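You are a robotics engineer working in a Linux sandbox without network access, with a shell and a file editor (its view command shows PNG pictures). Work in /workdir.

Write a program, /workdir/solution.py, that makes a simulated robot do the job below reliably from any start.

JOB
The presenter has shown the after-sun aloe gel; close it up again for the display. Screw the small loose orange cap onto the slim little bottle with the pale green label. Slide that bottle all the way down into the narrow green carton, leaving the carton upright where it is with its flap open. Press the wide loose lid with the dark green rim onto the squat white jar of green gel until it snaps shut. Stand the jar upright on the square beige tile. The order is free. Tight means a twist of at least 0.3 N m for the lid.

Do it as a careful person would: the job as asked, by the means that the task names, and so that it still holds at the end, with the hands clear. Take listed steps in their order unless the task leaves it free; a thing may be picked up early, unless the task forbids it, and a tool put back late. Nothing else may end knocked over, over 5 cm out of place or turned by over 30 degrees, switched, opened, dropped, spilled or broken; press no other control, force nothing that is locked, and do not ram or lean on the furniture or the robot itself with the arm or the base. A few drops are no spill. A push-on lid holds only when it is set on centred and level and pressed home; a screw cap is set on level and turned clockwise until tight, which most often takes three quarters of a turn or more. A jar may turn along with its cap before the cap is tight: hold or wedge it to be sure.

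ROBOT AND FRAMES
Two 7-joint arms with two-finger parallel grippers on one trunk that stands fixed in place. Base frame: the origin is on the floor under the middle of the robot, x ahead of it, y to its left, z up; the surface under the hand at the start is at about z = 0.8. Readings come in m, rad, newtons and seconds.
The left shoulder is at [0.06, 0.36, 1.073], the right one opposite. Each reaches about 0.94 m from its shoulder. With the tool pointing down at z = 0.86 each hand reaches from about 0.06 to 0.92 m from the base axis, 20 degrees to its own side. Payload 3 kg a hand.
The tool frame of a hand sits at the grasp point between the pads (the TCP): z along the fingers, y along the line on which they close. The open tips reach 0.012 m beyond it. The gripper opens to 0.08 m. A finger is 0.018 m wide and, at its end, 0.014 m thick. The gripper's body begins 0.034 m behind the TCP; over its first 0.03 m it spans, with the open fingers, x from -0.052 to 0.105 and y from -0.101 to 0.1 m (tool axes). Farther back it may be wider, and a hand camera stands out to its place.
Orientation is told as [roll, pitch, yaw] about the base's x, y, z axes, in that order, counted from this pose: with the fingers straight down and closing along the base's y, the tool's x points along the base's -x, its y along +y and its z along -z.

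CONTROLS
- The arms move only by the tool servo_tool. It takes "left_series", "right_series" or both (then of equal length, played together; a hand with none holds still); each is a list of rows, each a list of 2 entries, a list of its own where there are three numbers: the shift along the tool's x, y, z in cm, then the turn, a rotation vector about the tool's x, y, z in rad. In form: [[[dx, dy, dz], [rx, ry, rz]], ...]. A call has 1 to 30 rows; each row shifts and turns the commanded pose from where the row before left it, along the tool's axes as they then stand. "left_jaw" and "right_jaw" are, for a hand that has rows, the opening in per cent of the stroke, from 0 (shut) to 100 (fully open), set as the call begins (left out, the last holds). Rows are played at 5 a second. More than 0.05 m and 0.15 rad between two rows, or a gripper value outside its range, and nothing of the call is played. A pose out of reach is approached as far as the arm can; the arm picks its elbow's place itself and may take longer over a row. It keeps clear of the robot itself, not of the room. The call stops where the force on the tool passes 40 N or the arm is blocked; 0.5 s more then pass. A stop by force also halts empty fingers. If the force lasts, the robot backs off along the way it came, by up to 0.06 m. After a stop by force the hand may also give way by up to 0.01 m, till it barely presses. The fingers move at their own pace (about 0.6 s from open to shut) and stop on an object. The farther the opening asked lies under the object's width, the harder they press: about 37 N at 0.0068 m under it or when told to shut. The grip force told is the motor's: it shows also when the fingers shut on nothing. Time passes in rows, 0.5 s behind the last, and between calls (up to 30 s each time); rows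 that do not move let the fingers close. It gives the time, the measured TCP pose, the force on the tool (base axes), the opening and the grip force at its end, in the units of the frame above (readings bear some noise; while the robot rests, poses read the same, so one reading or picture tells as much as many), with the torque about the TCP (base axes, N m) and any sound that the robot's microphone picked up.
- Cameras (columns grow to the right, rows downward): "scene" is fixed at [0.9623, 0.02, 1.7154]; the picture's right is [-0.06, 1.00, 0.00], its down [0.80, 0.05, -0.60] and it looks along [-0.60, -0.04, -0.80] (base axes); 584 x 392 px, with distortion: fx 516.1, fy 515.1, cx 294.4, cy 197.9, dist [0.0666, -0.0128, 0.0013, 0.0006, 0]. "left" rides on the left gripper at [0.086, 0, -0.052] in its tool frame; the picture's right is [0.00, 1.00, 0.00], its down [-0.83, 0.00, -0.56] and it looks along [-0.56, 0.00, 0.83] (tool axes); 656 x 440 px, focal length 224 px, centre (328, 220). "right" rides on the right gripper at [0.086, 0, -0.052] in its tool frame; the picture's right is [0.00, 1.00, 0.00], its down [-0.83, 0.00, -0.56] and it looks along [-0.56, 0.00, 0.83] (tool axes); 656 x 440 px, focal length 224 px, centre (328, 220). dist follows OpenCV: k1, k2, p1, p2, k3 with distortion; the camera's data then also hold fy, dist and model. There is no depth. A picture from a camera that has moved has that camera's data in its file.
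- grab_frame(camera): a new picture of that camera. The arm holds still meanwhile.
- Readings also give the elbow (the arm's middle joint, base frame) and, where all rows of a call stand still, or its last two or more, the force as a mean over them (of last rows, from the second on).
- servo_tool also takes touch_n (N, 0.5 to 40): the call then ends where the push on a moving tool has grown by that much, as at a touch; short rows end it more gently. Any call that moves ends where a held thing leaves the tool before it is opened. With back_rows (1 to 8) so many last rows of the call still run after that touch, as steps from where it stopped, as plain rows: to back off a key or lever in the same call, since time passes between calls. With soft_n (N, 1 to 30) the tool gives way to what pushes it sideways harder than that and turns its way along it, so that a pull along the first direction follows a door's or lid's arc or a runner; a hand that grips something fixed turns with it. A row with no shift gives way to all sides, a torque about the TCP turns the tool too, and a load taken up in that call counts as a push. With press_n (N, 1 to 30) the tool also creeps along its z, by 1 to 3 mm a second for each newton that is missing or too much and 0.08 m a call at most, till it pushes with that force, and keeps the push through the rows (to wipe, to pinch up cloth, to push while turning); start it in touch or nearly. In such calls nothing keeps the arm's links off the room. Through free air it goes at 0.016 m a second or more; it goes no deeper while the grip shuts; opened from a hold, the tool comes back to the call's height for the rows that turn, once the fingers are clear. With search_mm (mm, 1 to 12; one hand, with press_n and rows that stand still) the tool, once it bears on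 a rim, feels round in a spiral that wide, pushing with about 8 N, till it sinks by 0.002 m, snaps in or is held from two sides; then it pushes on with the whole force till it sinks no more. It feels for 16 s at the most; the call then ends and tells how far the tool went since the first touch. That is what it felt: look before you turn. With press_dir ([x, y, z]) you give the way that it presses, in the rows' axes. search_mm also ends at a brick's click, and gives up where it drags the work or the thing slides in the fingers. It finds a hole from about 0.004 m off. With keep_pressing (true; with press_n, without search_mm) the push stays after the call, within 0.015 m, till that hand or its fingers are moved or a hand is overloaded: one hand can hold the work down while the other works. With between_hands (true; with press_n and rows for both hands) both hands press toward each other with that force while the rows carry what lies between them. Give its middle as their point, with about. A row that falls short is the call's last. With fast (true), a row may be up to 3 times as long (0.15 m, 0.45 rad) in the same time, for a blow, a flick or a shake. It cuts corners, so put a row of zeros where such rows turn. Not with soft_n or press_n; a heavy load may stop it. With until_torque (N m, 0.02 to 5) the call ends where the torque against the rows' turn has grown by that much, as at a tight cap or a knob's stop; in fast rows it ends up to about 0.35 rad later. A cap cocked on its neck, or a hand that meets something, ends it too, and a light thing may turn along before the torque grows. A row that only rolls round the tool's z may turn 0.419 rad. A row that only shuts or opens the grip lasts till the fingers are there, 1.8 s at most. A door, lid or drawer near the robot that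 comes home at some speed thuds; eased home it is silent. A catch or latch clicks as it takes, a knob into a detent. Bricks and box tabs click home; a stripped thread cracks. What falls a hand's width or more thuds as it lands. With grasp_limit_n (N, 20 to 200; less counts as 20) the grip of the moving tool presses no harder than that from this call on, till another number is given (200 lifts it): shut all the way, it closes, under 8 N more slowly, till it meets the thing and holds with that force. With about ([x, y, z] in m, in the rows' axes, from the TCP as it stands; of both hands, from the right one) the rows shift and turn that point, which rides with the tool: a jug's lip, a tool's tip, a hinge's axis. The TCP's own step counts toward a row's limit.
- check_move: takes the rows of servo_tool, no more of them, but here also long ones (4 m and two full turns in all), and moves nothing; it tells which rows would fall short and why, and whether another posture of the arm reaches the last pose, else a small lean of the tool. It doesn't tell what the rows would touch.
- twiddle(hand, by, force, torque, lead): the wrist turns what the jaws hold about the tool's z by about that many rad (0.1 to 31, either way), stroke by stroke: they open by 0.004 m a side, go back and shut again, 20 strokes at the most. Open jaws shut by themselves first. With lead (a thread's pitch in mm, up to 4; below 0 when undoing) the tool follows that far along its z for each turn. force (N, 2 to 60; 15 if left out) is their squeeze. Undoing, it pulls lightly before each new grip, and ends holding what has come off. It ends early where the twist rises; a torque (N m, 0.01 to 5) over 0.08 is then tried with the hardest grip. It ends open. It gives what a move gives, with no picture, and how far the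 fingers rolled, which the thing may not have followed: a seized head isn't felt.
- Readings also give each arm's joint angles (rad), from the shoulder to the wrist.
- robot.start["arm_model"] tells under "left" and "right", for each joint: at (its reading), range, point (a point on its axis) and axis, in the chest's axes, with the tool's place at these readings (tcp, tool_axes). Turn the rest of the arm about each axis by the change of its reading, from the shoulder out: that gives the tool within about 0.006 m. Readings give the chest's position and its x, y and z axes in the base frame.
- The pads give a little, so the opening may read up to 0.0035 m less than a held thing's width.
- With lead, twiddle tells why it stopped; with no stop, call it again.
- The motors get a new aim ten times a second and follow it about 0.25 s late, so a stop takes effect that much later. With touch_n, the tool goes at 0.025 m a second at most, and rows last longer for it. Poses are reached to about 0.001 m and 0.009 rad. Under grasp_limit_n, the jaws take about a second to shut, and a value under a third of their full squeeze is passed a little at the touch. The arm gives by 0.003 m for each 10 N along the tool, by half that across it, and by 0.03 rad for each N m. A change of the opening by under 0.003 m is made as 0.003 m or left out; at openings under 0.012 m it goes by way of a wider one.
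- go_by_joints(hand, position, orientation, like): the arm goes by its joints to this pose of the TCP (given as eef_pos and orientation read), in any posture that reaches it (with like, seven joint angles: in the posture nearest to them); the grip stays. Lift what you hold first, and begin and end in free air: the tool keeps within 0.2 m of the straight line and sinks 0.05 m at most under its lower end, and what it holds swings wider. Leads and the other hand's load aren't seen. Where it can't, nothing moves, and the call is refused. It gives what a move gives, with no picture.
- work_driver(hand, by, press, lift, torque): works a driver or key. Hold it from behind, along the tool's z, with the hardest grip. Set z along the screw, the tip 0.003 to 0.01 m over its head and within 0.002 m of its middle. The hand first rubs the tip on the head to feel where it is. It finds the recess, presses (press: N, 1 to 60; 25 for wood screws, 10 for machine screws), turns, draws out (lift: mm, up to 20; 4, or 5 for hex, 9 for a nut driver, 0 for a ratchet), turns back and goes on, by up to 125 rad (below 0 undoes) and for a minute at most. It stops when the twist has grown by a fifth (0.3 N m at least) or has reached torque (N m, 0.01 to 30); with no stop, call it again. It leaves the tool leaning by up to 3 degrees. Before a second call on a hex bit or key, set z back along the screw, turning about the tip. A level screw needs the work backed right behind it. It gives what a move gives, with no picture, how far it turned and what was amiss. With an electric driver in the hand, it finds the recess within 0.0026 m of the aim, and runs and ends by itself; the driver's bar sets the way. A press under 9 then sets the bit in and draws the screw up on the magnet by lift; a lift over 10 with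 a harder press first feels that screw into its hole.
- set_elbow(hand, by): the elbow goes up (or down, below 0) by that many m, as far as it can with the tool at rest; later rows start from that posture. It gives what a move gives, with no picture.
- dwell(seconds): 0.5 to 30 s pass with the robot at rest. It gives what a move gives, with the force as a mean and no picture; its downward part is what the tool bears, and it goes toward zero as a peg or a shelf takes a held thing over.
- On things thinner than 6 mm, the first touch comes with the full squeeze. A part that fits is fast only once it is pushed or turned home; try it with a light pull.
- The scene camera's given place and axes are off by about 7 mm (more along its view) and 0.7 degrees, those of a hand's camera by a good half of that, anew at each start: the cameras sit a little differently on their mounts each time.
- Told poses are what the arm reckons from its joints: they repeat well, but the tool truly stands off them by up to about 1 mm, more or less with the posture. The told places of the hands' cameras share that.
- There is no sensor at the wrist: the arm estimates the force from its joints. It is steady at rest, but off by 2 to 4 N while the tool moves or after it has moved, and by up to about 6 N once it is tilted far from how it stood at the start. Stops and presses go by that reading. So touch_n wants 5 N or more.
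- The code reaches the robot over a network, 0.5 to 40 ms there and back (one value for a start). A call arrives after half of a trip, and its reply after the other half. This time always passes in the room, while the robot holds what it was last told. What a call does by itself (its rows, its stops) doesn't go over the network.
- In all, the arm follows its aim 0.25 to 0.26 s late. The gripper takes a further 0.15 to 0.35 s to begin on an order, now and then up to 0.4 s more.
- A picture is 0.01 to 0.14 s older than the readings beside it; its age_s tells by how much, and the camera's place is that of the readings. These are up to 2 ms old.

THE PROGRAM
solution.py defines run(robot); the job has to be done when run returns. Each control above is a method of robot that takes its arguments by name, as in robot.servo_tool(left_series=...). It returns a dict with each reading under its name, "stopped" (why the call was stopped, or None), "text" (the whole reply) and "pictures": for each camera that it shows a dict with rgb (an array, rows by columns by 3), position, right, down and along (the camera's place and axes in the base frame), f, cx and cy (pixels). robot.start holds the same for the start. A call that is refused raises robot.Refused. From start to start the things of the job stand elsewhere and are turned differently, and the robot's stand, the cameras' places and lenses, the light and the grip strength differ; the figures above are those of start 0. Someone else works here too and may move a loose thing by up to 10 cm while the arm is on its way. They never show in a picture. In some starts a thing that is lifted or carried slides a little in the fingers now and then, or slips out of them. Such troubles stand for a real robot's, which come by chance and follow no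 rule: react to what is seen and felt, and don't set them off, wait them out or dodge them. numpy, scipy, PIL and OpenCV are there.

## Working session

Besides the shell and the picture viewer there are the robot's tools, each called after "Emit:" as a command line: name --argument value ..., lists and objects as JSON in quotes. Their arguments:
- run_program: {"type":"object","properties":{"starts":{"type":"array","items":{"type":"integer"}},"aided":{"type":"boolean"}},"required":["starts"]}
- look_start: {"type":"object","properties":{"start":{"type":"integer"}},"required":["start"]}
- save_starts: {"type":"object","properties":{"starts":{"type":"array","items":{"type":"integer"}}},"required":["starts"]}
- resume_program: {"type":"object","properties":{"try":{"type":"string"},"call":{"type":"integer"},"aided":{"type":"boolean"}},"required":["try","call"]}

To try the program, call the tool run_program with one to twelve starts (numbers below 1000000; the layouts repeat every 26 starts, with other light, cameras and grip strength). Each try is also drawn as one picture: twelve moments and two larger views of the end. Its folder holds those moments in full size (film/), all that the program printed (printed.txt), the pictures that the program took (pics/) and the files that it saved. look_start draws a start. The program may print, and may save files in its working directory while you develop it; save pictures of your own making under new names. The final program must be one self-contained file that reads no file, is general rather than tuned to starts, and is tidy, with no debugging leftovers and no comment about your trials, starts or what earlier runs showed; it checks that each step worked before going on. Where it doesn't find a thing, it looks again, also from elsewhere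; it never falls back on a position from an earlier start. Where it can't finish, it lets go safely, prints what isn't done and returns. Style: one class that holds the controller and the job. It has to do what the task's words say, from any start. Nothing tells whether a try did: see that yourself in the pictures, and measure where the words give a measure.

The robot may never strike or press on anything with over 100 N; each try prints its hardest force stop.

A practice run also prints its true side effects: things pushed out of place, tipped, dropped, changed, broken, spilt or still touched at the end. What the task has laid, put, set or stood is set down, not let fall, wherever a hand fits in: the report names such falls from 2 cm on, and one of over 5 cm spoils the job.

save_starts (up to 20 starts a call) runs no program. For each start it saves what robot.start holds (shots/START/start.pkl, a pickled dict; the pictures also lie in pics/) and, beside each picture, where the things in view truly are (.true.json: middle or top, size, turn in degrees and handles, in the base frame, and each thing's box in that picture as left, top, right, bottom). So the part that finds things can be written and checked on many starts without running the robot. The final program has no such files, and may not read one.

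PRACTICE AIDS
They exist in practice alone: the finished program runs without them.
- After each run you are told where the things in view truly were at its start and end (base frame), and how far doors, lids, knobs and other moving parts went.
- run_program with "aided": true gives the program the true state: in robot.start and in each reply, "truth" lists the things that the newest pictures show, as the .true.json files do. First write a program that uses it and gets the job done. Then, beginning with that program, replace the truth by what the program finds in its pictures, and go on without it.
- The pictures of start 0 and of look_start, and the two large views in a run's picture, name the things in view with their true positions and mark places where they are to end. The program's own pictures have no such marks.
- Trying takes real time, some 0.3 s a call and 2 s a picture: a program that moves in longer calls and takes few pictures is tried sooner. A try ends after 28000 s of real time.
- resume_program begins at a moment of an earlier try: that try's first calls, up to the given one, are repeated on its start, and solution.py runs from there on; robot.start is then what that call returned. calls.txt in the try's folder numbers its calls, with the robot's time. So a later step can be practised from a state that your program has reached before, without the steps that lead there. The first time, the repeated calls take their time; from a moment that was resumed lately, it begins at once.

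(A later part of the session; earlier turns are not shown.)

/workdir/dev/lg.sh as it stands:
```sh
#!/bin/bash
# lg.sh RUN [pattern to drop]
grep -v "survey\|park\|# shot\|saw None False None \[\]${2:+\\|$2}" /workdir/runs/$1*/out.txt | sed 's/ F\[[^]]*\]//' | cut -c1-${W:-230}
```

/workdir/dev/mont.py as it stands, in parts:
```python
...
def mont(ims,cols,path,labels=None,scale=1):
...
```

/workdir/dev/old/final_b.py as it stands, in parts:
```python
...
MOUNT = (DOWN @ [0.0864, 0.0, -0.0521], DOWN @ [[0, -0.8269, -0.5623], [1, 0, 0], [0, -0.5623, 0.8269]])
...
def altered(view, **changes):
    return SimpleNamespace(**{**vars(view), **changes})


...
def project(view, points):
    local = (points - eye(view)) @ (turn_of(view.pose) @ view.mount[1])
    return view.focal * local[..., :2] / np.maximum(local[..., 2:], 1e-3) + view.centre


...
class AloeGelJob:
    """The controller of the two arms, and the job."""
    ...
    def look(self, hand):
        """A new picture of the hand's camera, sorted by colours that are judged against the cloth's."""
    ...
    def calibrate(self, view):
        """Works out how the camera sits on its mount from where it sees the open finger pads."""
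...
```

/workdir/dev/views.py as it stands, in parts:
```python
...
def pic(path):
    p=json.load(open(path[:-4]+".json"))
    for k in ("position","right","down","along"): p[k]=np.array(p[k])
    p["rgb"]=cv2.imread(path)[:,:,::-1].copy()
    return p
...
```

```bash
cd /workdir/dev; cp old/final_b.py ../solution.py; W=210 ./lg.sh 039_start3050 | head -150
```

```text
  # found {'carton': (0.75, [-5.3, -1.9, 0.0], 0.0), 'bottle': (0.75, [-3.3, -2.7, 0.0], 0.0), 'jar': (0.73, [-1.9, -2.3, -0.5], 0.0), 'lid': (0.87, [-1.5, -2.2, 0.0], 0.0), 'cap': (0.8, [-4.0, -1.0, 0.0], 0.0)
15 t28 pick/jaws l [0.3292,0.5603,1.2][0.003,-0.005,0.0] Tz-0.05/-0.12 o0.044 g0.0    
16 t33 approach/travel l [0.4426,-0.0852,0.9998][0.005,0.0,-1.996] Tz-0.46/-0.19 o0.044 g0.0    
  # saw bottle True (0.86, [-1.1, 8.0, 0.0]) []
18 t37 approach/travel l [0.4439,-0.076,1.0][-0.002,-0.002,2.548] Tz-0.14/0.02 o0.044 g0.0    
  # saw bottle True (0.84, [8.0, 0.6, 0.0]) []
20 t40 approach/travel l [0.4529,-0.0841,0.9607][-0.002,-0.002,2.552] Tz-0.13/-0.09 o0.044 g0.1    
  # saw bottle True (0.82, [7.6, 1.2, 0.0]) []
22 t41 bring/pick l [0.4526,-0.0831,0.9395][-0.002,-0.002,2.56] Tz-0.1/-0.11 o0.044 g0.0    
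23 t43 pick/touch l [0.4523,-0.0827,0.9205][0.004,0.0,2.554] Tz-0.08/-0.11 o0.044 g0.0    
24 t44 pick/jaws l [0.4523,-0.0828,0.9205][0.004,0.0,2.554] Tz-0.09/-0.1 o0.0174 g44.1    bottle[0.446,-0.082,0.861]y-64t2
25 t45 bring/pick l [0.4526,-0.0824,0.9453][0.002,0.0,2.554] Tz-0.07/-0.14 o0.0174 g44.0    bottle[0.447,-0.081,0.886]y-64t2
26 t46 bring/pick l [0.4528,-0.0829,0.981][0.004,0.0,2.554] Tz-0.2/-0.15 o0.0174 g43.8    bottle[0.447,-0.082,0.922]y-64t2
  # held bottle 0.8 [-0.0018 -0.0016 -0.1168  0.0261 -0.0201  0.    ] [10.0, -0.1, 3.1]
28 t52 put/travel l [0.4398,-0.1604,0.9474][-0.002,0.019,-1.035] Tz-0.36/-0.09 o0.0174 g43.9    bottle[0.443,-0.164,0.888]y91t2
29 t56 put/touch l [0.4399,-0.1596,0.9209][0.0,0.02,-1.023] Tz-0.23/-0.23 o0.0174 g44.1  TOUCH  bottle[0.442,-0.163,0.861]y91t2
30 t57 release/jaws l [0.4399,-0.1596,0.9209][0.0,0.02,-1.023] Tz-0.23/-0.21 o0.0177 g23.1    
31 t58 release/jaws l [0.4399,-0.1596,0.9209][0.0,0.02,-1.023] Tz-0.24/-0.22 o0.0198 g0.0    bottle[0.442,-0.162,0.861]y91t0
32 t59 release/jaws l [0.4399,-0.1596,0.9209][0.0,0.02,-1.023] Tz-0.24/-0.23 o0.0437 g0.1    
33 t60 bring/put l [0.4398,-0.1605,0.9702][0.0,0.02,-1.023] Tz-0.34/-0.16 o0.0437 g0.1    
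34 t61 pick/jaws l [0.44,-0.1604,0.9709][0.0,0.02,-1.023] Tz-0.51/-0.1 o0.0437 g0.0    
35 t65 approach/travel l [0.4765,0.2779,0.9998][-0.002,0.002,0.417] Tz-0.28/-0.05 o0.0437 g0.0    
  # saw cap True (1.0, [-4.6, -5.5, 0.0]) []
37 t68 approach/travel l [0.4751,0.2752,0.8545][-0.002,0.002,0.417] Tz-0.08/-0.21 o0.0437 g0.0    
  # saw cap True (0.91, [-3.6, -5.6, 0.0]) []
39 t69 take/pick l [0.4765,0.2751,0.8325][-0.003,-0.002,0.417] Tz-0.11/-0.09 o0.0437 g0.0    
40 t71 pick/touch l [0.4762,0.2741,0.8142][-0.002,-0.004,0.416] Tz-0.14/-0.06 o0.0437 g0.0    
41 t72 pick/jaws l [0.4763,0.2742,0.8142][0.007,-0.005,0.417] Tz-0.16/-0.07 o0.0229 g44.3    cap[0.482,0.276,0.808]y-89t1
42 t74 take/pick l [0.4762,0.2742,0.8388][0.007,-0.005,0.417] Tz-0.19/-0.17 o0.0229 g44.0    cap[0.482,0.276,0.833]y-89t1
43 t74 take/pick l [0.4765,0.2742,0.8738][0.0,-0.003,0.417] Tz-0.44/0.03 o0.0229 g44.0    cap[0.482,0.276,0.868]y-89t1
  # held cap 0.88 [-0.0028 -0.0052 -0.0106  0.001   0.0024  0.    ] [-6.0, -7.7, 3.2]
45 t80 approach/travel l [0.4376,-0.1569,0.9649][0.0,0.005,0.672] Tz-0.37/-0.09 o0.0229 g44.2    cap[0.442,-0.154,0.959]y-74t1
  # held cap 0.65 [-0.003  -0.0052 -0.0105  0.0014  0.0016  0.    ] [-2.5, -8.9, 3.4]
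  # saw bottle True (0.83, [-1.1, -6.0, 0.0]) [('MOVED', 'bottle', 0.83, [-1.1, -6.0, 0.0])]
47 t81 approach/travel l [0.441,-0.1675,0.9642][-0.004,-0.001,0.672] Tz-0.14/-0.17 o0.0229 g43.9    cap[0.445,-0.165,0.959]y-74t1
  # held cap 0.67 [-0.0033 -0.0053 -0.0104  0.0021  0.0011  0.    ] [-3.2, -8.7, 2.8]
  # saw bottle True (0.82, [-0.6, -5.8, 0.0]) []
49 t83 screw_cap_on/set_on l [0.4411,-0.1612,0.9365][-0.004,-0.001,0.672] Tz-0.16/-0.17 o0.0229 g43.7    cap[0.445,-0.158,0.931]y-74t1
50 t84 set_on/touch l [0.4416,-0.1623,0.9356][-0.004,-0.001,0.672] Tz-0.26/-0.18 o0.0229 g44.0  TOUCH  cap[0.446,-0.16,0.93]y-74t1
51 t85 screw_cap_on/set_on l [0.4397,-0.1608,0.9358][0.004,-0.005,0.664] Tz-0.32/-0.12 o0.0229 g43.9    cap[0.444,-0.158,0.93]y-75t1
52 t86 set_on/touch l [0.4406,-0.1617,0.9359][0.004,-0.005,0.664] Tz-0.23/-0.15 o0.0229 g44.0  TOUCH  bottle[0.442,-0.161,0.861]y91t0 cap[0.444,-0.159,0.93]y-75t1
53 t87 screw_cap_on/set_on l [0.4399,-0.1611,0.936][-0.005,0.007,0.67] Tz-0.19/-0.13 o0.0229 g43.8    bottle[0.442,-0.162,0.861]y91t0 cap[0.444,-0.158,0.93]y-75t1
54 t88 set_on/touch l [0.4406,-0.1617,0.9358][-0.007,0.006,0.668] Tz-0.16/-0.18 o0.0229 g43.9  TOUCH  cap[0.444,-0.159,0.93]y-75t1
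55 t89 screw_cap_on/set_on l [0.4404,-0.1606,0.9359][0.002,0.0,0.668] Tz-0.16/-0.19 o0.0229 g44.4    bottle[0.442,-0.161,0.861]y91t0 cap[0.444,-0.158,0.93]y-75t1
56 t90 set_on/touch l [0.4407,-0.1607,0.9358][-0.005,0.0,0.668] Tz-0.17/-0.16 o0.0229 g44.0  TOUCH  cap[0.445,-0.158,0.93]y-75t1
57 t91 screw_cap_on/set_on l [0.4397,-0.1616,0.9358][0.004,-0.003,0.668] Tz-0.15/-0.15 o0.0229 g44.2    bottle[0.442,-0.162,0.861]y91t0 cap[0.444,-0.159,0.93]y-75t1
58 t92 set_on/touch l [0.4402,-0.162,0.9357][-0.004,-0.004,0.669] Tz-0.21/-0.29 o0.0229 g44.5  TOUCH  
59 t93 screw_cap_on/set_on l [0.4411,-0.1611,0.9356][-0.004,-0.004,0.669] Tz-0.16/-0.29 o0.0229 g44.3    cap[0.445,-0.158,0.93]y-75t1
60 t94 set_on/touch l [0.4417,-0.1623,0.9358][-0.002,-0.002,0.669] Tz-0.2/-0.33 o0.0229 g43.8  TOUCH  cap[0.446,-0.159,0.93]y-75t1
61 t95 screw_cap_on/set_on l [0.4394,-0.1599,0.936][-0.002,-0.002,0.669] Tz-0.27/-0.2 o0.0229 g44.3    cap[0.443,-0.157,0.93]y-75t1
62 t96 set_on/touch l [0.44,-0.1603,0.9356][-0.002,-0.002,0.669] Tz-0.15/-0.22 o0.0229 g43.7  TOUCH  cap[0.444,-0.157,0.93]y-75t1
63 t97 screw_cap_on/set_on l [0.4392,-0.1621,0.9358][-0.002,-0.002,0.669] Tz-0.11/-0.2 o0.0229 g44.1    bottle[0.442,-0.162,0.861]y91t1 cap[0.443,-0.159,0.93]y-75t1
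64 t98 set_on/touch l [0.4399,-0.1624,0.9358][-0.002,-0.002,0.669] Tz-0.12/-0.21 o0.0229 g44.1  TOUCH  bottle[0.442,-0.162,0.861]y91t0 cap[0.444,-0.16,0.93]y-75t1
65 t99 screw_cap_on/set_on l [0.4421,-0.1611,0.9357][-0.002,-0.002,0.669] Tz-0.17/-0.21 o0.0229 g43.5    cap[0.446,-0.158,0.93]y-75t1
66 t100 set_on/touch l [0.4423,-0.1617,0.9356][-0.002,-0.002,0.669] Tz-0.07/-0.07 o0.0229 g44.4  TOUCH  cap[0.446,-0.159,0.93]y-75t1
67 t101 screw_cap_on/set_on l [0.4387,-0.1602,0.9361][-0.002,-0.002,0.669] Tz-0.2/-0.28 o0.0229 g44.0    bottle[0.441,-0.161,0.861]y91t1 cap[0.443,-0.157,0.93]y-75t1
68 t102 set_on/touch l [0.4392,-0.1607,0.9358][-0.003,0.0,0.669] Tz-0.13/-0.04 o0.0229 g43.9  TOUCH  bottle[0.442,-0.162,0.861]y91t0 cap[0.443,-0.158,0.93]y-75t1
69 t103 screw_cap_on/set_on l [0.4412,-0.1622,0.9359][0.004,-0.003,0.668] Tz-0.04/-0.15 o0.0229 g44.5    cap[0.445,-0.159,0.93]y-75t1
70 t104 set_on/touch l [0.4417,-0.1632,0.9358][0.004,-0.003,0.668] Tz-0.16/-0.13 o0.0229 g44.3  TOUCH  bottle[0.442,-0.161,0.861]y91t0 cap[0.445,-0.16,0.93]y-75t1
71 t105 screw_cap_on/set_on l [0.4411,-0.1596,0.9356][-0.005,0.002,0.669] Tz-0.21/-0.08 o0.0229 g44.5    cap[0.445,-0.157,0.93]y-75t1
72 t107 set_on/touch l [0.4413,-0.1604,0.9355][-0.004,0.0,0.669] Tz-0.1/-0.03 o0.0229 g44.1  TOUCH  bottle[0.442,-0.162,0.861]y91t0
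73 t108 screw_cap_on/set_on l [0.4385,-0.1616,0.9359][-0.004,0.0,0.669] Tz-0.11/-0.03 o0.0229 g44.0    cap[0.443,-0.159,0.93]y-75t1
74 t109 set_on/touch l [0.4391,-0.1625,0.9356][-0.011,0.0,0.669] Tz-0.08/-0.03 o0.0229 g44.3  TOUCH  bottle[0.442,-0.161,0.861]y91t0
75 t110 screw_cap_on/set_on l [0.4418,-0.1615,0.9358][0.009,0.0,0.669] Tz-0.15/-0.03 o0.0229 g44.2    bottle[0.443,-0.161,0.861]y91t1 cap[0.446,-0.159,0.93]y-75t1
76 t111 set_on/touch l [0.4417,-0.1616,0.9357][0.005,0.0,0.669] Tz-0.12/-0.15 o0.0229 g44.0  TOUCH  bottle[0.443,-0.162,0.861]y91t1
77 t112 screw_cap_on/set_on l [0.44,-0.1592,0.9359][0.004,0.0,0.669] Tz-0.02/-0.14 o0.0229 g44.2    bottle[0.442,-0.162,0.861]y91t0 cap[0.444,-0.156,0.93]y-75t1
78 t113 set_on/touch l [0.4404,-0.1597,0.9359][0.002,0.0,0.668] Tz-0.21/-0.14 o0.0229 g44.0  TOUCH  bottle[0.442,-0.161,0.861]y91t0 cap[0.444,-0.157,0.93]y-75t1
79 t114 screw_cap_on/set_on l [0.4399,-0.163,0.9359][-0.007,-0.003,0.668] Tz-0.15/-0.18 o0.0229 g43.8    cap[0.444,-0.16,0.93]y-75t1
80 t115 set_on/touch l [0.4403,-0.1635,0.9354][-0.005,-0.002,0.668] Tz-0.22/-0.08 o0.0229 g43.8  TOUCH  bottle[0.442,-0.162,0.861]y91t0 cap[0.444,-0.161,0.93]y-75t1
81 t116 screw_cap_on/set_on l [0.4418,-0.1599,0.9359][-0.007,-0.002,0.669] Tz-0.16/-0.08 o0.0229 g44.0    bottle[0.443,-0.16,0.861]y91t2 cap[0.446,-0.157,0.93]y-75t1
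82 t117 set_on/touch l [0.4419,-0.1603,0.9356][-0.005,-0.002,0.668] Tz-0.05/-0.07 o0.0229 g43.7  TOUCH  bottle[0.442,-0.163,0.861]y91t1
83 t118 screw_cap_on/set_on l [0.4381,-0.1611,0.9364][0.002,-0.007,0.669] Tz-0.35/-0.09 o0.0229 g44.0    bottle[0.44,-0.163,0.861]y91t3 cap[0.442,-0.158,0.931]y-75t1
84 t119 set_on/touch l [0.4391,-0.1615,0.9362][0.004,0.002,0.668] Tz-0.28/-0.09 o0.0229 g43.9  TOUCH  bottle[0.444,-0.161,0.861]y91t2 cap[0.443,-0.158,0.93]y-75t1
85 t120 screw_cap_on/set_on l [0.4414,-0.1634,0.9357][-0.011,-0.002,0.668] Tz-0.34/-0.08 o0.0229 g44.0    bottle[0.445,-0.162,0.861]y91t3 cap[0.445,-0.16,0.93]y-75t1
86 t121 set_on/touch l [0.4416,-0.1631,0.9358][-0.009,-0.002,0.668] Tz-0.18/-0.07 o0.0229 g44.3  TOUCH  bottle[0.44,-0.161,0.861]y91t2 cap[0.446,-0.16,0.93]y-75t1
87 t122 screw_cap_on/set_on l [0.4402,-0.1588,0.9359][0.002,0.0,0.669] Tz-0.25/-0.18 o0.0229 g43.9    bottle[0.439,-0.159,0.861]y91t4 cap[0.444,-0.156,0.931]y-75t1
88 t124 set_on/touch l [0.4408,-0.1593,0.9358][0.003,0.0,0.669] Tz-0.12/-0.15 o0.0229 g43.8  TOUCH  bottle[0.443,-0.162,0.861]y91t1 cap[0.445,-0.157,0.93]y-75t1
  # SETBACK RuntimeError: the cap does not go over the rim
89 t125 let_go l [0.4404,-0.1589,0.9852][0.003,0.0,0.669] Tz-0.31/-0.07 o0.0229 g44.2    bottle[0.442,-0.162,0.861]y91t0 cap[0.444,-0.156,0.98]y-75t1
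  # held cap 0.66 [-0.003  -0.0054 -0.0105  0.002   0.0002  0.    ] [-2.6, -9.0, 2.7]
91 t129 put/travel l [0.6201,0.1196,0.841][0.001,0.0,-0.486] Tz-0.18/-0.14 o0.0226 g44.5    cap[0.625,0.116,0.836]y-136t1
92 t133 put/touch l [0.6205,0.1198,0.8135][0.003,0.0,-0.494] Tz-0.05/-0.12 o0.0226 g44.2  TOUCH  cap[0.625,0.116,0.808]y-137t1
93 t134 release/jaws l [0.6205,0.1198,0.8135][0.003,0.0,-0.494] Tz-0.05/-0.09 o0.0226 g23.5    
94 t136 release/jaws l [0.6205,0.1198,0.8135][0.003,0.0,-0.494] Tz-0.05/-0.1 o0.0248 g0.1    cap[0.625,0.116,0.808]y-136t0
95 t137 release/jaws l [0.6205,0.1198,0.8135][0.003,0.0,-0.494] Tz-0.05/-0.1 o0.0437 g0.0    
96 t139 let_go/put l [0.6213,0.1189,0.8626][0.003,0.0,-0.494] Tz-0.36/-0.16 o0.0437 g0.1    
  # found {'carton': (0.74, [-5.5, -2.8, 0.0], 0.0), 'bottle': (0.69, [-1.5, -0.3, 0.0], 0.0), 'jar': (0.75, [-3.0, -2.7, -0.5], 0.0), 'lid': (0.86, [-1.8, -2.0, 0.0], 0.0), 'cap': (0.93, [-0.7, -1.6, 0.0], 0.0
111 t172 pick/jaws r [0.3306,-0.5599,1.1976][0.007,0.0,0.001] Tz-0.14/-0.23 o0.08 g0.1    
112 t176 approach/travel r [0.6479,-0.0413,0.9987][0.005,0.0,1.106] Tz-0.02/-0.2 o0.08 g0.2    
  # saw lid True (0.97, [1.1, -0.6, 0.0]) []
114 t178 approach/travel r [0.6518,-0.0401,0.8551][0.002,-0.005,1.105] Tz-0.08/-0.16 o0.08 g0.1    
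  # saw lid True (0.95, [0.6, -0.1, 0.0]) []
116 t180 take/pick r [0.6513,-0.04,0.8319][0.0,-0.004,1.105] Tz-0.01/-0.17 o0.08 g0.1    
117 t181 pick/touch r [0.6505,-0.0406,0.8132][-0.005,0.004,1.105] Tz-0.03/-0.16 o0.08 g0.0    
118 t183 pick/jaws r [0.6505,-0.0406,0.8133][-0.003,0.004,1.105] Tz-0.07/-0.16 o0.0707 g44.6    
119 t184 take/pick r [0.6498,-0.0399,0.8386][-0.003,0.004,1.105] Tz-0.31/-0.15 o0.0707 g43.6    lid[0.65,-0.04,0.83]y-90t0
120 t185 take/pick r [0.6511,-0.0401,0.8744][-0.003,0.004,1.105] Tz-0.22/-0.14 o0.0707 g44.3    lid[0.651,-0.04,0.866]y-90t0
  # held lid 1.01 [-0.0002  0.0001 -0.0131  0.0024 -0.0055  0.    ] [0.9, -0.3, 0.3]
122 t190 approach/travel r [0.427,0.1489,0.9272][0.0,-0.002,2.08] Tz0.0/-0.25 o0.0698 g40.3    lid[0.426,0.15,0.919]y-27t0
  # held lid 0.97 [ 0.0006  0.0001 -0.0125  0.0003 -0.0032  0.    ] [-0.3, -0.6, 0.7]
  # saw jar True (0.96, [0.8, -0.9, -0.5]) []
124 t192 shut_jar/set_on r [0.4324,0.1517,0.8662][-0.004,0.002,2.088] Tz0.0/-0.22 o0.0698 g40.5    lid[0.432,0.153,0.858]y-27t0
125 t193 set_on/touch r [0.4323,0.152,0.8613][-0.004,0.002,2.088] Tz-0.07/-0.22 o0.0698 g40.0  TOUCH  lid[0.432,0.153,0.854]y-27t0
126 t194 shut_jar/set_on r [0.4316,0.1517,0.866][0.005,0.009,1.876] Tz-0.21/-0.22 o0.0698 g40.2    lid[0.431,0.153,0.858]y-39t1
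127 t196 set_on/touch r [0.4316,0.1522,0.8575][0.004,0.0,1.878] Tz-0.1/-0.26 o0.0698 g40.2  TOUCH  lid[0.431,0.153,0.849]y-39t0
128 t196 stand_jar/shut_jar r [0.4318,0.1517,0.8573][0.002,-0.002,1.878] Tz-0.12/-0.27 o0.0698 g40.6    
129 t197 stand_jar/shut_jar r [0.4322,0.1523,0.8569][0.0,-0.002,1.878] Tz-0.08/-0.26 o0.0698 g40.5    jar[0.431,0.153,0.824]y28t0
130 t198 stand_jar/shut_jar r [0.432,0.1521,0.8559][0.002,-0.002,1.878] Tz-0.08/-0.27 o0.0698 g40.1   snap lid[0.431,0.153,0.848]y-39t0
131 t200 stand_jar/shut_jar r [0.4313,0.1513,0.8806][0.003,0.0,1.878] Tz-0.15/-0.24 o0.0698 g40.8    jar[0.431,0.152,0.849]y28t0 lid[0.431,0.152,0.873]y-39t0
132 t206 approach/travel r [0.5934,-0.2036,0.9788][-0.002,-0.001,0.901] Tz-0.08/-0.23 o0.0698 g40.3    jar[0.594,-0.203,0.947]y-28t0 lid[0.594,-0.203,0.971]y-95t0
  # held shut jar 0.99 [ 0.0008 -0.     -0.0565 -0.002  -0.0034  0.    ] [-0.1, -0.1, -0.2]
  # saw tile True (0.96, [0.7, -4.1, 0.0]) []
134 t208 put/travel r [0.597,-0.2034,0.8971][-0.002,0.0,0.892] Tz-0.01/-0.37 o0.0698 g40.1    jar[0.597,-0.202,0.866]y-28t0 lid[0.597,-0.202,0.89]y-95t0
135 t212 put/touch r [0.5975,-0.2027,0.8684][-0.002,0.0,0.892] Tz0.07/-0.09 o0.0698 g40.5  TOUCH  jar[0.598,-0.202,0.837]y-28t0 lid[0.598,-0.202,0.86]y-95t0
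136 t213 release/jaws r [0.5975,-0.2027,0.8684][-0.002,0.0,0.892] Tz0.06/-0.1 o0.0701 g23.2    
137 t215 release/jaws r [0.5975,-0.2026,0.8684][0.0,0.0,0.89] Tz0.06/-0.11 o0.0719 g0.1    
138 t216 release/jaws r [0.5975,-0.2026,0.8684][0.0,0.0,0.89] Tz0.05/-0.1 o0.08 g0.0    
139 t216 stand_jar/put r [0.5973,-0.2029,0.9176][0.0,0.0,0.89] Tz-0.18/-0.28 o0.08 g0.1    
142 t225 study_cap/travel l [0.6248,0.1154,0.8794][-0.007,0.002,0.197] Tz-0.07/0.1 o0.0797 g0.0    
144 t227 pick/jaws l [0.6239,0.1141,0.8794][-0.005,0.002,0.198] Tz-0.24/0.08 o0.0437 g0.1    
145 t229 approach/travel l [0.6198,0.1103,0.9995][0.002,-0.002,0.197] Tz-0.36/-0.06 o0.0437 g0.1    
  # saw cap True (1.0, [-5.8, -3.7, 0.0]) []
147 t231 approach/travel l [0.6194,0.1115,0.8532][0.0,0.0,0.188] Tz-0.16/-0.04 o0.0437 g0.1    
  # saw cap True (0.82, [-3.6, -4.9, 0.0]) []
149 t233 take/pick l [0.6212,0.1109,0.8325][0.0,0.0,0.188] Tz-0.22/-0.04 o0.0437 g0.0    
150 t235 pick/touch l [0.6207,0.1112,0.8147][0.0,0.0,0.197] Tz-0.09/0.0 o0.0437 g0.1    
151 t236 pick/jaws l [0.6207,0.1112,0.8148][0.0,0.0,0.197] Tz-0.11/-0.01 o0.0226 g43.6    cap[0.626,0.111,0.808]y-139t0
152 t237 take/pick l [0.6202,0.1111,0.8389][0.0,0.0,0.197] Tz-0.32/0.04 o0.0226 g43.9    cap[0.626,0.111,0.833]y-139t0
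153 t238 take/pick l [0.6217,0.111,0.8738][0.002,0.002,0.197] Tz-0.39/-0.03 o0.0226 g43.5    cap[0.627,0.111,0.867]y-139t0
  # held cap 0.92 [-0.0026 -0.0053 -0.0115  0.0002 -0.0041  0.    ] [-6.9, -5.8, 3.3]
155 t242 approach/travel l [0.441,-0.1617,0.9651][-0.007,0.002,0.667] Tz-0.08/0.03 o0.0226 g43.9    cap[0.445,-0.159,0.959]y-112t1
  # held cap 0.64 [-0.0025 -0.0053 -0.0116  0.0006 -0.0031  0.    ] [-2.7, -8.5, 2.6]
  # saw bottle True (0.79, [-0.4, -6.0, 0.0]) []
157 t244 screw_cap_on/set_on l [0.4403,-0.1618,0.9372][0.005,0.005,0.676] Tz-0.15/-0.06 o0.0226 g44.0    cap[0.444,-0.159,0.931]y-111t1
158 t245 set_on/touch l [0.4401,-0.1629,0.9365][0.002,0.007,0.675] Tz-0.39/-0.05 o0.0226 g43.9  TOUCH  cap[0.444,-0.16,0.93]y-111t1
159 t246 screw_cap_on/set_on l [0.4399,-0.1618,0.9367][-0.004,-0.002,0.674] Tz-0.19/-0.11 o0.0226 g43.8    cap[0.444,-0.159,0.93]y-111t0
160 t248 set_on/touch l [0.4402,-0.1618,0.9366][-0.003,-0.002,0.675] Tz-0.26/-0.12 o0.0226 g44.1  TOUCH  bottle[0.442,-0.161,0.861]y91t0
161 t248 screw_cap_on/set_on l [0.4405,-0.1627,0.9365][0.002,0.007,0.675] Tz-0.19/-0.14 o0.0226 g44.4    bottle[0.442,-0.162,0.861]y91t0 cap[0.445,-0.16,0.93]y-111t1
162 t250 set_on/touch l [0.4409,-0.1634,0.9365][0.002,0.005,0.675] Tz-0.21/-0.14 o0.0226 g44.3  TOUCH  
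163 t250 screw_cap_on/set_on l [0.4402,-0.1609,0.9369][0.002,0.007,0.675] Tz-0.07/-0.16 o0.0226 g43.9    bottle[0.442,-0.16,0.861]y91t1 cap[0.444,-0.158,0.93]y-111t1
164 t252 set_on/touch l [0.4406,-0.1613,0.9366][-0.003,0.007,0.675] Tz-0.35/-0.15 o0.0226 g44.2  TOUCH  bottle[0.442,-0.162,0.861]y91t0 cap[0.445,-0.158,0.93]y-111t1
165 t252 screw_cap_on/set_on l [0.4389,-0.1618,0.9364][0.0,-0.002,0.668] Tz-0.16/-0.17 o0.0226 g44.3    bottle[0.442,-0.161,0.861]y91t0 cap[0.443,-0.159,0.93]y-112t0
166 t254 set_on/touch l [0.4393,-0.162,0.9364][0.0,0.0,0.668] Tz-0.1/-0.16 o0.0226 g44.3  TOUCH  
167 t255 screw_cap_on/set_on l [0.4414,-0.1626,0.9374][0.0,0.0,0.677] Tz-0.2/-0.16 o0.0226 g44.2    bottle[0.442,-0.162,0.861]y91t0 cap[0.445,-0.16,0.931]y-111t0
168 t256 set_on/touch l [0.4413,-0.1631,0.9365][0.0,0.0,0.677] Tz-0.27/-0.16 o0.0226 g44.0  TOUCH  cap[0.446,-0.16,0.93]y-111t0
169 t257 screw_cap_on/set_on l [0.4393,-0.1613,0.9367][-0.004,0.009,0.67] Tz-0.35/-0.12 o0.0226 g43.9    bottle[0.441,-0.161,0.861]y91t1 cap[0.443,-0.158,0.93]y-112t1
170 t258 set_on/touch l [0.4398,-0.1615,0.9363][-0.004,0.007,0.67] Tz-0.36/-0.15 o0.0226 g44.7  TOUCH  bottle[0.442,-0.162,0.861]y91t0 cap[0.444,-0.158,0.93]y-112t1
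171 t259 screw_cap_on/set_on l [0.4399,-0.163,0.9369][0.005,0.002,0.67] Tz-0.43/-0.15 o0.0226 g43.8    cap[0.444,-0.16,0.931]y-112t1
172 t260 set_on/touch l [0.4404,-0.1635,0.9366][0.003,0.002,0.67] Tz-0.28/-0.14 o0.0226 g43.9  TOUCH  cap[0.444,-0.16,0.93]y-112t1
173 t261 screw_cap_on/set_on l [0.4409,-0.1613,0.9369][0.003,0.003,0.679] Tz-0.25/-0.15 o0.0226 g43.9    bottle[0.443,-0.16,0.861]y91t1 cap[0.445,-0.158,0.93]y-111t1
```

```bash
cd /workdir/dev; cat src/c_vision.py
```

```text
    # ---- Seeing ----

    def look(self, hand):
        """A new picture of the hand's camera, sorted by colours that are judged against the cloth's."""
        picture = self.robot.grab_frame(camera=hand)["pictures"][hand]
        rgb = np.asarray(picture["rgb"], np.float32)
        red, green, blue = cv2.split(np.log(cv2.GaussianBlur(rgb, (0, 0), 0.8) + 12))
        tone = np.dstack([red - green, blue - green, green])
        glare = (red > np.log(260)) & (red > green + 0.05)
        some = tone[:280:4, ::4][~glare[:280:4, ::4]]
        cloth = some[np.all((some > [0.05, -0.35, 4.4]) & (some < [0.4, -0.05, 6.0]), axis=1)]
        tone -= np.median(cloth if len(cloth) else some, axis=0)
        # Where the red has run into its limit, the blue still tells beige from cloth.
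        tone[glare, 0] = np.maximum(tone[glare, 0], np.minimum(-1.4 * tone[glare, 1], 0.1))
        colour = {}
        for name, ranges in COLOURS.items():
            beyond = (tone - np.clip(tone, *np.float32(ranges).T)) / np.float32(COLOUR_SLACK)
            colour[name] = np.exp(-0.5 * np.einsum("ijk,ijk->ij", beyond, beyond))
        colour["white in any light"] = np.maximum(colour["white"], 0.3)
        colour["pale"] = np.maximum(colour["pale"], colour["bleached"] * (green > np.log(240)))
        rgb = cv2.GaussianBlur(rgb, (0, 0), 0.6)
        grey = rgb @ np.float32([0.5, 0.3, 0.2])
        shade = {"light": grey, "dark": -grey, "orange": rgb[..., 0] - rgb[..., 2],
                 "pale": tone @ np.float32([-200, -350, 0]), "beige": tone @ np.float32([900, -540, 0])}
        free = np.zeros(grey.shape, np.uint8)
        free[3:-45, 3:-3] = 1
        view = SimpleNamespace(pose=self.pose(hand), mount=MOUNT, focal=picture["f"], colour=colour, shade=shade,
                               centre=np.array([picture["cx"], picture["cy"]]) - 0.5, free=free)
        if hand not in self.mount:
            self.mount[hand] = self.calibrate(view)
        view.mount = self.mount[hand]
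        fingers = [block(box[:3], box[3:]) @ DOWN for box in finger_boxes(self.opening(hand))]
        return masked(view, [placed(finger, view.pose) for finger in fingers])

    def calibrate(self, view):
        """Works out how the camera sits on its mount from where it sees the open finger pads."""
        view = altered(view, pose=np.zeros(6))
        edges = self.edges(view, "pads", np.r_[MOUNT[0], 0, 0, 0], 2.0)
        shifts = MOUNT[0] + block([-0.012] * 3, [0.012] * 3, (25, 25, 25))
        at, grey = project(view, edges[:, :3] + shifts[:, None]), np.log(view.shade["light"] + 20)
        contrast = np.clip(pixels(grey, at + 2 * edges[:, 3:5]) - pixels(grey, at - 2 * edges[:, 3:5]), 0, 0.6)
        place = self.fit([view], "pads", np.r_[shifts[contrast.sum(1).argmax()], 0, 0, 0], 0.004 * np.eye(6))[0]
        return MOUNT[0] - (place[:3] - MOUNT[0]) @ turn_of(place), turn_of(place).T @ MOUNT[1]

    def likeness(self, views, name, places):
        """How well, from 0 to 1, the thing's colours are seen at each place in its two best views."""
        scores, turns = [], turn_of(places)
        for view in views:
            logs = parts = shown = turned = 0.0
            camera = np.einsum("ni,nij->nj", eye(view) - places[:, :3], turns)
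            for colour, surface in SURFACES[name]:
                ray = camera[:, None] - surface[:, :3]
                weight = np.maximum((ray * surface[:, 3:]).sum(2) / np.linalg.norm(ray, axis=2) - 0.1, 0.0)
                at = project(view, surface[:, :3] @ turns.swapaxes(1, 2) + places[:, None, :3])
                seen = weight * pixels(view.free, at)
                share = (seen * pixels(view.colour[colour], at)).sum(1) / (seen.sum(1) + 1e-9)
                count = np.minimum(seen.sum(1), 1.0)
                logs, parts = logs + count * np.log(share + 0.02), parts + count
                shown, turned = shown + seen.sum(1), turned + weight.sum(1)
            scores.append(np.exp(logs / (parts + 1e-9)) * np.minimum(shown / (0.6 * turned + 1e-9), 1.0))
        return np.sort(scores, axis=0)[-2:].mean(axis=0)

    def edges(self, view, name, place, reach):
        """Rows of: a point on the thing's outline, its normal in the picture, the edge along that, its strength."""
        found = []
        for shade, corners in OUTLINES[name]:
            at = project(view, placed(corners[:, :3], place))
            shown = (((eye(view) - place[:3]) @ turn_of(place) - corners[:, :3]) * corners[:, 3:]).sum(1) >= 0
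            ring = cv2.convexHull(at.astype(np.float32), returnPoints=False)[:, 0]
            points, normals = [np.zeros((0, 3))], [np.zeros((0, 2))]
            for a, b in zip(ring, np.roll(ring, -1)):
                length = np.linalg.norm(at[b] - at[a])
                if 0.3 < length < 1000 and (shown[a] or shown[b]):
                    shares = (np.arange(1 + length // 3)[:, None] + 0.5) / (1 + length // 3)
                    points.append(corners[a, :3] + shares * (corners[b] - corners[a])[:3])
                    normals.append(np.ones_like(shares) * (at[b] - at[a])[::-1] * [1, -1] / length)
            points, normals = np.vstack(points), np.vstack(normals)
            at, steps = project(view, placed(points, place)), np.arange(-reach - 1, reach + 1.1, 0.5)
            line = at[:, None] + steps[:, None] * normals[:, None]
            profile = map_coordinates(view.shade[shade], [line[..., 1], line[..., 0]], order=1, mode="nearest")
            drop, steps = np.maximum(profile[:, :-2] - profile[:, 2:], 1e-3), steps[1:-1]
            peak = np.argmax(drop * np.exp(-0.5 * (steps / reach) ** 2), axis=1)
            near = drop ** 2 * (np.abs(np.arange(len(steps)) - peak[:, None]) <= 2)
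            edge = (at * normals).sum(1) + near @ steps / near.sum(1)
            strength = np.clip(np.sqrt(near.max(1)) / 16 - 0.2, 0.0, 1.0)
            found.append(np.c_[points, normals, edge, strength][pixels(view.free, at) > 0])
        return np.vstack(found)

    def fit(self, views, name, place, ways):
        """Fits the outlines to the edges by changing the place in these ways, each of a likely size.

        Gives the place, and the share of the outlines that edges bear out."""
        def misses(step):
            return np.concatenate([
                (project(view, placed(rows[:, :3], place + step @ ways)) * rows[:, 3:5]).sum(1) - rows[:, 5]
                for view, rows in zip(views, edges)])

        def costs(step):
            return np.r_[misses(step) * strength, 2 * step]

        step = np.zeros(len(ways))
        for reach in (5.0, 3.0, 2.0):
            edges = [self.edges(view, name, place + step @ ways, reach) for view in views]
            strength = np.vstack(edges)[:, 6]
            step = least_squares(costs, step, loss="cauchy", ftol=1e-4).x
        agreement = np.exp(-0.5 * misses(step) ** 2 / min(len(views), 2))
        return place + step @ ways, strength @ agreement / (len(strength) + 1)

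    def judge(self, views, name, place, ways):
        place, support = self.fit(views, name, place, np.array(ways))
        return self.likeness(views, name, place[None])[0] * np.sqrt(support), place

    def search(self, views, name, rest, reach):
        """Score and place of the best match within that reach in x and y, resting as in the place given."""
        def places(tries):
            return np.c_[tries[:, :3] - turn_of(tries) @ [0.0, 0.0, key], tries[:, 3:]]

        colour, surface = SURFACES[name][0]
        key, half = surface[:, 2].mean(), np.r_[reach * np.ones(2), 0.0]
        spots = along(rest, key) + block(-half, half, (half / 0.002).astype(int) + 1)
        hits = sum(pixels(view.colour[colour] * view.free, project(view, spots)) > 0.4 for view in views)
        turns, odds = name not in ROUND or lies(rest), hits ** 2 + 0.001
        spots = self.chance.choice(spots, np.clip(hits.sum() * (2 + 8 * turns), 50, 2500), p=odds / odds.sum())
        tries = np.c_[spots, np.tile(rest[3:], (len(spots), 1))]
        any_yaw = turns and half[0] > 0.02
        tries[1::2, 5] += any_yaw * self.chance.uniform(-np.pi, np.pi, len(tries) // 2)
        for scatter in (0.012, 0.012, 0.009) * int(any_yaw) + (0.006, 0.004, 0.002, 0.001, 0.0):
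            best = tries[np.argsort(-self.likeness(views, name, places(tries)))[:40]]
            nudges = self.chance.normal(size=(8, len(best), 6)) * scatter * [1, 1, 0, 0, 0, 30 * turns]
            tries = np.vstack([best, *(best + nudges)])
        ways = np.diag([0.004, 0.004, 0, 0, 0, 0.1])[[0, 1, 5] if turns else [0, 1]]
        if name == "cap":
            best[::7, 5] = rest[5] + turns * np.linspace(-1.3, 1.3, 6)
            score, place = best_of(self.judge(views, name, place, ways) for place in places(best[::7]))
            return score, self.right_way_round(views, place)
        starts = places(best[:1])
        if any_yaw:
            quarters = np.split(places(best[0] + np.outer(np.radians(np.arange(-45, 315, 5)), np.eye(6)[5])), 4)
            starts = [quarter[self.likeness(views, name, quarter).argmax()] for quarter in quarters]
        return best_of(self.judge(views, name, place, ways) for place in starts)

    def right_way_round(self, views, place):
        """The cap's place, end for end if need be: its open end is darker than the rim around it."""
        height, doubt = ROUND["cap"][1], 0.0
        for view in views:
            for end, outward in ((0.0, -1.0), (height, 1.0)):
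                middle, rim = (placed(drum(radius, end, count=12), place) for radius in (0.003, 0.0102))
                ray = eye(view) - middle[0]
                shown = outward * turn_of(place)[:, 2] @ ray / np.linalg.norm(ray)
                if shown > 0.25 and pixels(view.free, project(view, middle)).all():
                    inside, around = (np.median(pixels(view.shade["light"], project(view, ring)))
                                      for ring in (middle, rim))
                    doubt += shown * outward * np.sign(around - 1.22 * inside)
        return np.r_[along(place, height), 0.0, np.pi - place[4], place[5] + np.pi] if doubt > 0 else place

    def stands(self, name, ground, yaw=0.0):
        """The ways a thing may rest on that point of the ground: after a mishap also fallen over."""
        stands = [(0.0, 0.0)]
        if self.upset and name in ("cap", "bottle", "capped bottle", "shut jar"):
            stands += [(ROUND[name][0], np.pi / 2)] + [(ROUND[name][1], np.pi)] * (name == "cap")
        return [raised(np.r_[ground, 0.0, pitch, yaw], up) for up, pitch in stands]

    def rests(self, name):
        """Where to search for a thing and how far around: on the table, on the tile, or leaning on the jar."""
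        rests = [(rest, np.array([0.325, 0.52])) for rest in self.stands(name, [0.575, 0.0, TABLE])]
        if self.tile is not None and name in ROUND:
            rests += [(rest, TILE[0]) for rest in self.stands(name, along(self.tile, TILE[1]))]
        if self.upset and name == "lid" and "jar" in self.at:
            rests += [(self.at["jar"] + [0, 0, ROUND[name][0] * np.sin(pitch), 0, pitch, 0], 0.07)
                      for pitch in (0.8, 1.0)]
        return rests + [(self.tile, 0.012)] * (name == "tile" and self.tile is not None)

    def find_things(self, views):
        """Finds the things of the job anew and maps the rest; gives the names of those not found."""
        self.tile, self.at, missing = self.at.get("tile", self.tile), {}, []
        for name, *closed in (("carton", "full carton"), ("bottle", "capped bottle"), ("jar", "shut jar"),
                              ("lid",), ("cap",), ("tile",)):
            if any(name in PARTS.get(whole, ()) for whole in self.at):
                continue
            shapes = [name, *self.begun.intersection(closed)]
            score, place, found = best_of((*self.search(views, shape, *rest), shape)
                                          for shape in shapes for rest in self.rests(shape))
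            if score < SURE:
                missing.append(name)
                continue
            self.at[found] = place
            if found != "tile":
                views = [masked(view, [placed(solid, place) for solid in SOLIDS[found]]) for view in views]
        cells = block([0.2, -0.55, TABLE], [0.92, 0.55, TABLE], (73, 111, 1))
        seen = sum(pixels(view.free, project(view, cells)) for view in views)
        bare = sum(pixels(view.free * np.maximum(view.colour["cloth"], view.colour["beige"]), project(view, cells))
                   for view in views)
        taken = binary_opening((bare < 0.25 * seen).reshape(111, 73), np.ones((2, 2))).ravel()
        self.clutter = cells[taken] + [0, 0, 0.025]
        return missing

    def survey(self):
        """Looks the table over with both hands' cameras, from more places while something is missing."""
        views = []
        for lookouts in LOOKOUTS:
            for hand in HANDS:
                self.park(OTHER[hand])
                self.park(hand)
                self.jaws(hand, STROKE)
                for x, y, z, pitch in lookouts:
                    self.move(hand, np.array([x, y * SIDE[hand], z, 0.0, pitch, 0.0]))
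                    views.append(self.look(hand))
            self.park(hand)
            if not self.find_things(views):
                return

    def observe(self, hand, wanted=None):
        """Looks at the hand's load and at all that is in view; true if the wanted thing is seen."""
        view, seen = self.look(hand), False
        if self.load[hand]:
            self.inspect(hand, altered(view, pose=np.zeros(6)))
            view = masked(view, [placed(SOLIDS[self.load[hand][0]][0], self.held(hand, view.pose))])
        distance = {name: np.linalg.norm(place[:2] - eye(view)[:2]) for name, place in self.at.items()}
        for name in sorted(self.at, key=lambda name: (name == "tile", distance[name])):
            score, found = near = self.search([view], name, self.at[name], 0.012)
            if score <= SURE + 0.1:
                score, found = best_of([near, self.search([view], name, self.at[name], 0.12)])
            if score > SURE if name == wanted else score > 0.78 and near[0] < SURE:
                self.at[name], seen = found, seen or name == wanted
            view = masked(view, [placed(solid, self.at[name]) for solid in SOLIDS[name]])
        return seen

    def study_cap(self):
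        """Tells from close by which way up the cap has come to rest."""
        place = self.at["cap"]
        ground = np.r_[along(place, 0.008)[:2], lowest("cap", place)]
        for hand in HANDS:
            pose = self.stance(hand, ground + [0, 0, 0.08], STROKE, ("cap",))
            if pose is not None:
                self.travel(hand, pose)
                view, stands = self.look(hand), self.stands("cap", ground, place[5])
                score, found = best_of(self.search([view], "cap", rest, 0.02) for rest in stands)
                self.at["cap"] = found if score > SURE else place
                return

    def inspect(self, hand, view):
        """Measures how the load sits in the fingers, where it may have slid. The open jar shows too little for that."""
        name, grip = self.load[hand]
        if name == "jar":
            return
        roll, pitch = (np.r_[np.cross(turn, grip[:3]), turn] for turn in np.eye(3)[:2])
        ways = [*np.diag([0.002, 0.001, 0.003, 0, 0, 0])[:3], 0.01 * roll, 0.02 * pitch]
        score, found = self.judge([view], name, grip, ways)
        if score < 0.8:
            score, found = best_of([(score + 0.05, found)] + [
                self.judge([view], name, raised(grip, slide) + swing * pitch, ways)
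                for slide in (0.003, 0.0, -0.003, -0.006, -0.009) for swing in (0.0, -0.07, 0.07)])
        if score < SURE + 0.05:
            raise RuntimeError(f"the {name} does not sit well in the fingers")
        self.load[hand] = (name, found)

    def check_whole(self, hand, place):
        """Checks, after a lift by the cap or lid, that the body has not stayed behind at the place."""
        name, grip = self.load[hand]
        body, top, height = CLOSED[name]
        score, found = self.search([self.look(hand)], body, place, 0.006)
        if score > SURE + 0.1:
            self.at[body], self.load[hand] = found, (top, np.r_[along(grip, height), grip[3:]])
            self.made_fast.discard(top)
            raise RuntimeError(f"only the {top} came along")
```

```bash
cd /workdir/dev; cat views.py mont.py; ls; ls ../runs/039_start3050/pics | head -12; ls ../shots | wc -l; head -24 ../runs/039_start3050/out.txt | cut -c1-200
```

```text
import sys, json, cv2, glob, numpy as np
from mont import mont
def pic(path):
    p=json.load(open(path[:-4]+".json"))
    for k in ("position","right","down","along"): p[k]=np.array(p[k])
    p["rgb"]=cv2.imread(path)[:,:,::-1].copy()
    return p
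def shots(run,tag=""):
    out=[]; files=sorted(f for f in glob.glob(run+"/pics/*.png") if not f.split("/")[-1].startswith("000"))
    S=json.load(open(run+"/shots.json"))
    assert len(S)==len(files),(run,len(S),len(files))
    for s,f in zip(S,files):
        if s["tag"].startswith(tag):
            s["pic"]=pic(f); s["run"]=run; s["file"]=f; out.append(s)
    return out
import cv2, numpy as np
def mont(ims,cols,path,labels=None,scale=1):
    h=max(i.shape[0] for i in ims); w=max(i.shape[1] for i in ims); out=[]
    for k,i in enumerate(ims):
        if i.ndim==2: i=np.dstack([i]*3)
        o=np.zeros((h,w,3),np.uint8); o[:i.shape[0],:i.shape[1]]=np.clip(i[:,:,::-1],0,255)
        if scale!=1: o=cv2.resize(o,None,fx=scale,fy=scale,interpolation=cv2.INTER_AREA if scale<1 else cv2.INTER_CUBIC)
        cv2.putText(o,str(labels[k] if labels else k),(4,16),0,0.5,(0,0,255),1); out.append(o)
    while len(out)%cols: out.append(out[0]*0)
    cv2.imwrite(path,np.vstack([np.hstack(out[i:i+cols]) for i in range(0,len(out),cols)]))
base.py
build.sh
cal.pkl
col.py
common.py
dl.sh
draw.py
e1.py
e2.py
e3.py
e70.py
e71.py
ends.py
geo.py
geo2.py
kin.py
lg.sh
mkscenes.py
mont.py
old
plan.py
rect.py
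release_test.py
relyaw.py
scenes.pkl
short.py
sim.py
src
sub.py
t1.py
t10.py
t11.py
t12.py
t13.py
t14.py
t15.py
t16.py
t17.py
t18.py
t19.py
t2.py
t20.py
t21.py
t22.py
t23.py
t24.py
t25.py
t26.py
t27.py
t28.py
t29.py
t3.py
t30.py
t31.py
t32.py
t33.py
t34.py
t35.py
t4.py
t5.py
t6.py
t7.py
t8.py
t9.py
tw.py
tw2.py
v
views.py
vmod.py
vt.py
000_left.json
000_left.png
000_right.json
000_right.png
000_scene.json
000_scene.png
006_left.json
006_left.png
009_left.json
009_left.png
014_right.json
014_right.png
40
1 t4 survey/park r [0.3313,-0.5598,1.2009][0.0,0.0,0.002] F[0.2,0.9,0.0] Tz-0.12/-0.13 o0.08 g0.0    
2 t6 survey/park l [0.3295,0.5595,1.1996][-0.005,-0.003,0.0] F[-0.7,0.0,1.4] Tz-0.03/-0.08 o0.08 g0.0    
3 t7 survey/jaws l [0.3299,0.5596,1.1998][0.0,0.0,0.0] F[-1.1,0.2,1.3] Tz-0.13/-0.11 o0.08 g0.0    
4 t9 survey l [0.5501,0.2996,1.13][0.0,0.33,0.0] F[-0.2,0.6,0.5] Tz-0.18/-0.09 o0.08 g0.0    
  # shot 0 survey
6 t11 survey l [0.5196,0.0595,1.1396][0.0,0.42,-0.002] F[0.1,-0.3,1.0] Tz-0.27/-0.1 o0.08 g0.1    
  # shot 1 survey
8 t14 survey/park l [0.329,0.5604,1.2001][-0.002,0.002,-0.002] F[-0.4,-0.6,1.7] Tz-0.27/-0.28 o0.08 g0.2    
9 t16 survey/jaws r [0.3302,-0.5593,1.2005][0.0,0.0,0.0] F[0.0,-0.2,-0.8] Tz-0.06/-0.13 o0.08 g0.1    
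10 t19 survey r [0.55,-0.3005,1.1304][0.003,0.328,-0.003] F[1.9,0.7,1.6] Tz-0.17/-0.18 o0.08 g0.1    
  # shot 2 survey
12 t22 survey r [0.5199,-0.0608,1.1398][-0.007,0.419,0.004] F[0.9,-0.3,1.5] Tz-0.13/-0.17 o0.08 g0.0    
  # shot 3 survey
14 t25 survey/park r [0.3272,-0.5593,1.1978][0.005,0.0,-0.007] F[-0.1,1.2,0.3] Tz-0.18/-0.1 o0.08 g0.0    
  # found {'carton': (0.75, [-5.3, -1.9, 0.0], 0.0), 'bottle': (0.75, [-3.3, -2.7, 0.0], 0.0), 'jar': (0.73, [-1.9, -2.3, -0.5], 0.0), 'lid': (0.87, [-1.5, -2.2, 0.0], 0.0), 'cap': (0.8, [-4.0, -1.0, 
15 t28 pick/jaws l [0.3292,0.5603,1.2][0.003,-0.005,0.0] F[-0.4,-1.1,0.9] Tz-0.05/-0.12 o0.044 g0.0    
16 t33 approach/travel l [0.4426,-0.0852,0.9998][0.005,0.0,-1.996] F[-1.0,-0.4,1.1] Tz-0.46/-0.19 o0.044 g0.0    
  # shot 4 approach/observe
  # saw bottle True (0.86, [-1.1, 8.0, 0.0]) []
18 t37 approach/travel l [0.4439,-0.076,1.0][-0.002,-0.002,2.548] F[-0.9,1.4,0.7] Tz-0.14/0.02 o0.044 g0.0    
  # shot 5 approach/observe
  # saw bottle True (0.84, [8.0, 0.6, 0.0]) []
20 t40 approach/travel l [0.4529,-0.0841,0.9607][-0.002,-0.002,2.552] F[-1.5,0.3,2.5] Tz-0.13/-0.09 o0.044 g0.1    
  # shot 6 approach/observe
```

```bash
cd /workdir/dev; cat > t36.py <<'EOF'
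import sys,glob,importlib.util,numpy as np,cv2
from types import SimpleNamespace as NS
from scipy.spatial.transform import Rotation as R
from views import pic
from mont import mont
def load(path):
    sp=importlib.util.spec_from_file_location("sol",path); m=importlib.util.module_from_spec(sp); sp.loader.exec_module(m); return m
def job(S):
    j=S.AloeGelJob.__new__(S.AloeGelJob); j.mount={}; j.now={h+k:v for h in S.HANDS for k,v in (("_opening",0.08),)}
    j.pose=lambda h: np.zeros(6); return j
def raw(S,f):
    p=pic(f); j=job(S); got=[]
    j.robot=NS(grab_frame=lambda camera:{"pictures":{camera:p}})
    j.calibrate=lambda *a:(got.append(a[-1]),S.MOUNT)[1]
    j.look("left"); return p,got[0]
def delta(S,m): return np.r_[1e3*(m[0]-S.MOUNT[0]),np.degrees(R.from_matrix(m[1]@S.MOUNT[1].T).as_rotvec())]
def draw(S,p,view,m):
    im=cv2.resize(p["rgb"],None,fx=3,fy=3,interpolation=cv2.INTER_CUBIC)
    v=S.altered(view,mount=m,pose=np.zeros(6))
    for pad in S.PADS:
        h=cv2.convexHull(((S.project(v,pad)+.5)*3).astype(np.int32)); cv2.polylines(im,[h],True,(255,0,0),1)
    return im[3*220:3*400,3*150:3*510]
if __name__=="__main__":
    S=load("old/final_b.py"); ims=[]; labs=[]
    for f in sys.argv[1:]:
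        p,v=raw(S,f); m=job(S).calibrate(v); print(f,delta(S,m).round(1)); ims.append(draw(S,p,v,m)); labs.append(f[-30:])
    mont(ims,1,"v/a.png",labs)
EOF
P=../runs/039_start3050/pics; python t36.py $P/000_left.png $P/009_left.png $P/006_left.png ../runs/038_start3050/pics/006_left.png $P/014_right.png; python t36.py $P/006_left.png $P/009_left.png >/dev/null
```

```text
../runs/039_start3050/pics/000_left.png [ -0.8   3.3 -11.9   0.5   0.   -0. ]
../runs/039_start3050/pics/009_left.png [ -2.4  -5.5 -12.3  -0.    0.   -0. ]
../runs/039_start3050/pics/006_left.png [ -2.4  -5.6 -12.3  -0.    0.   -0. ]
../runs/038_start3050/pics/006_left.png [ -2.4  -5.6 -12.3  -0.    0.   -0. ]
../runs/039_start3050/pics/014_right.png [-0.6 -1.   0.8 -0.6 -0.   0. ]
```

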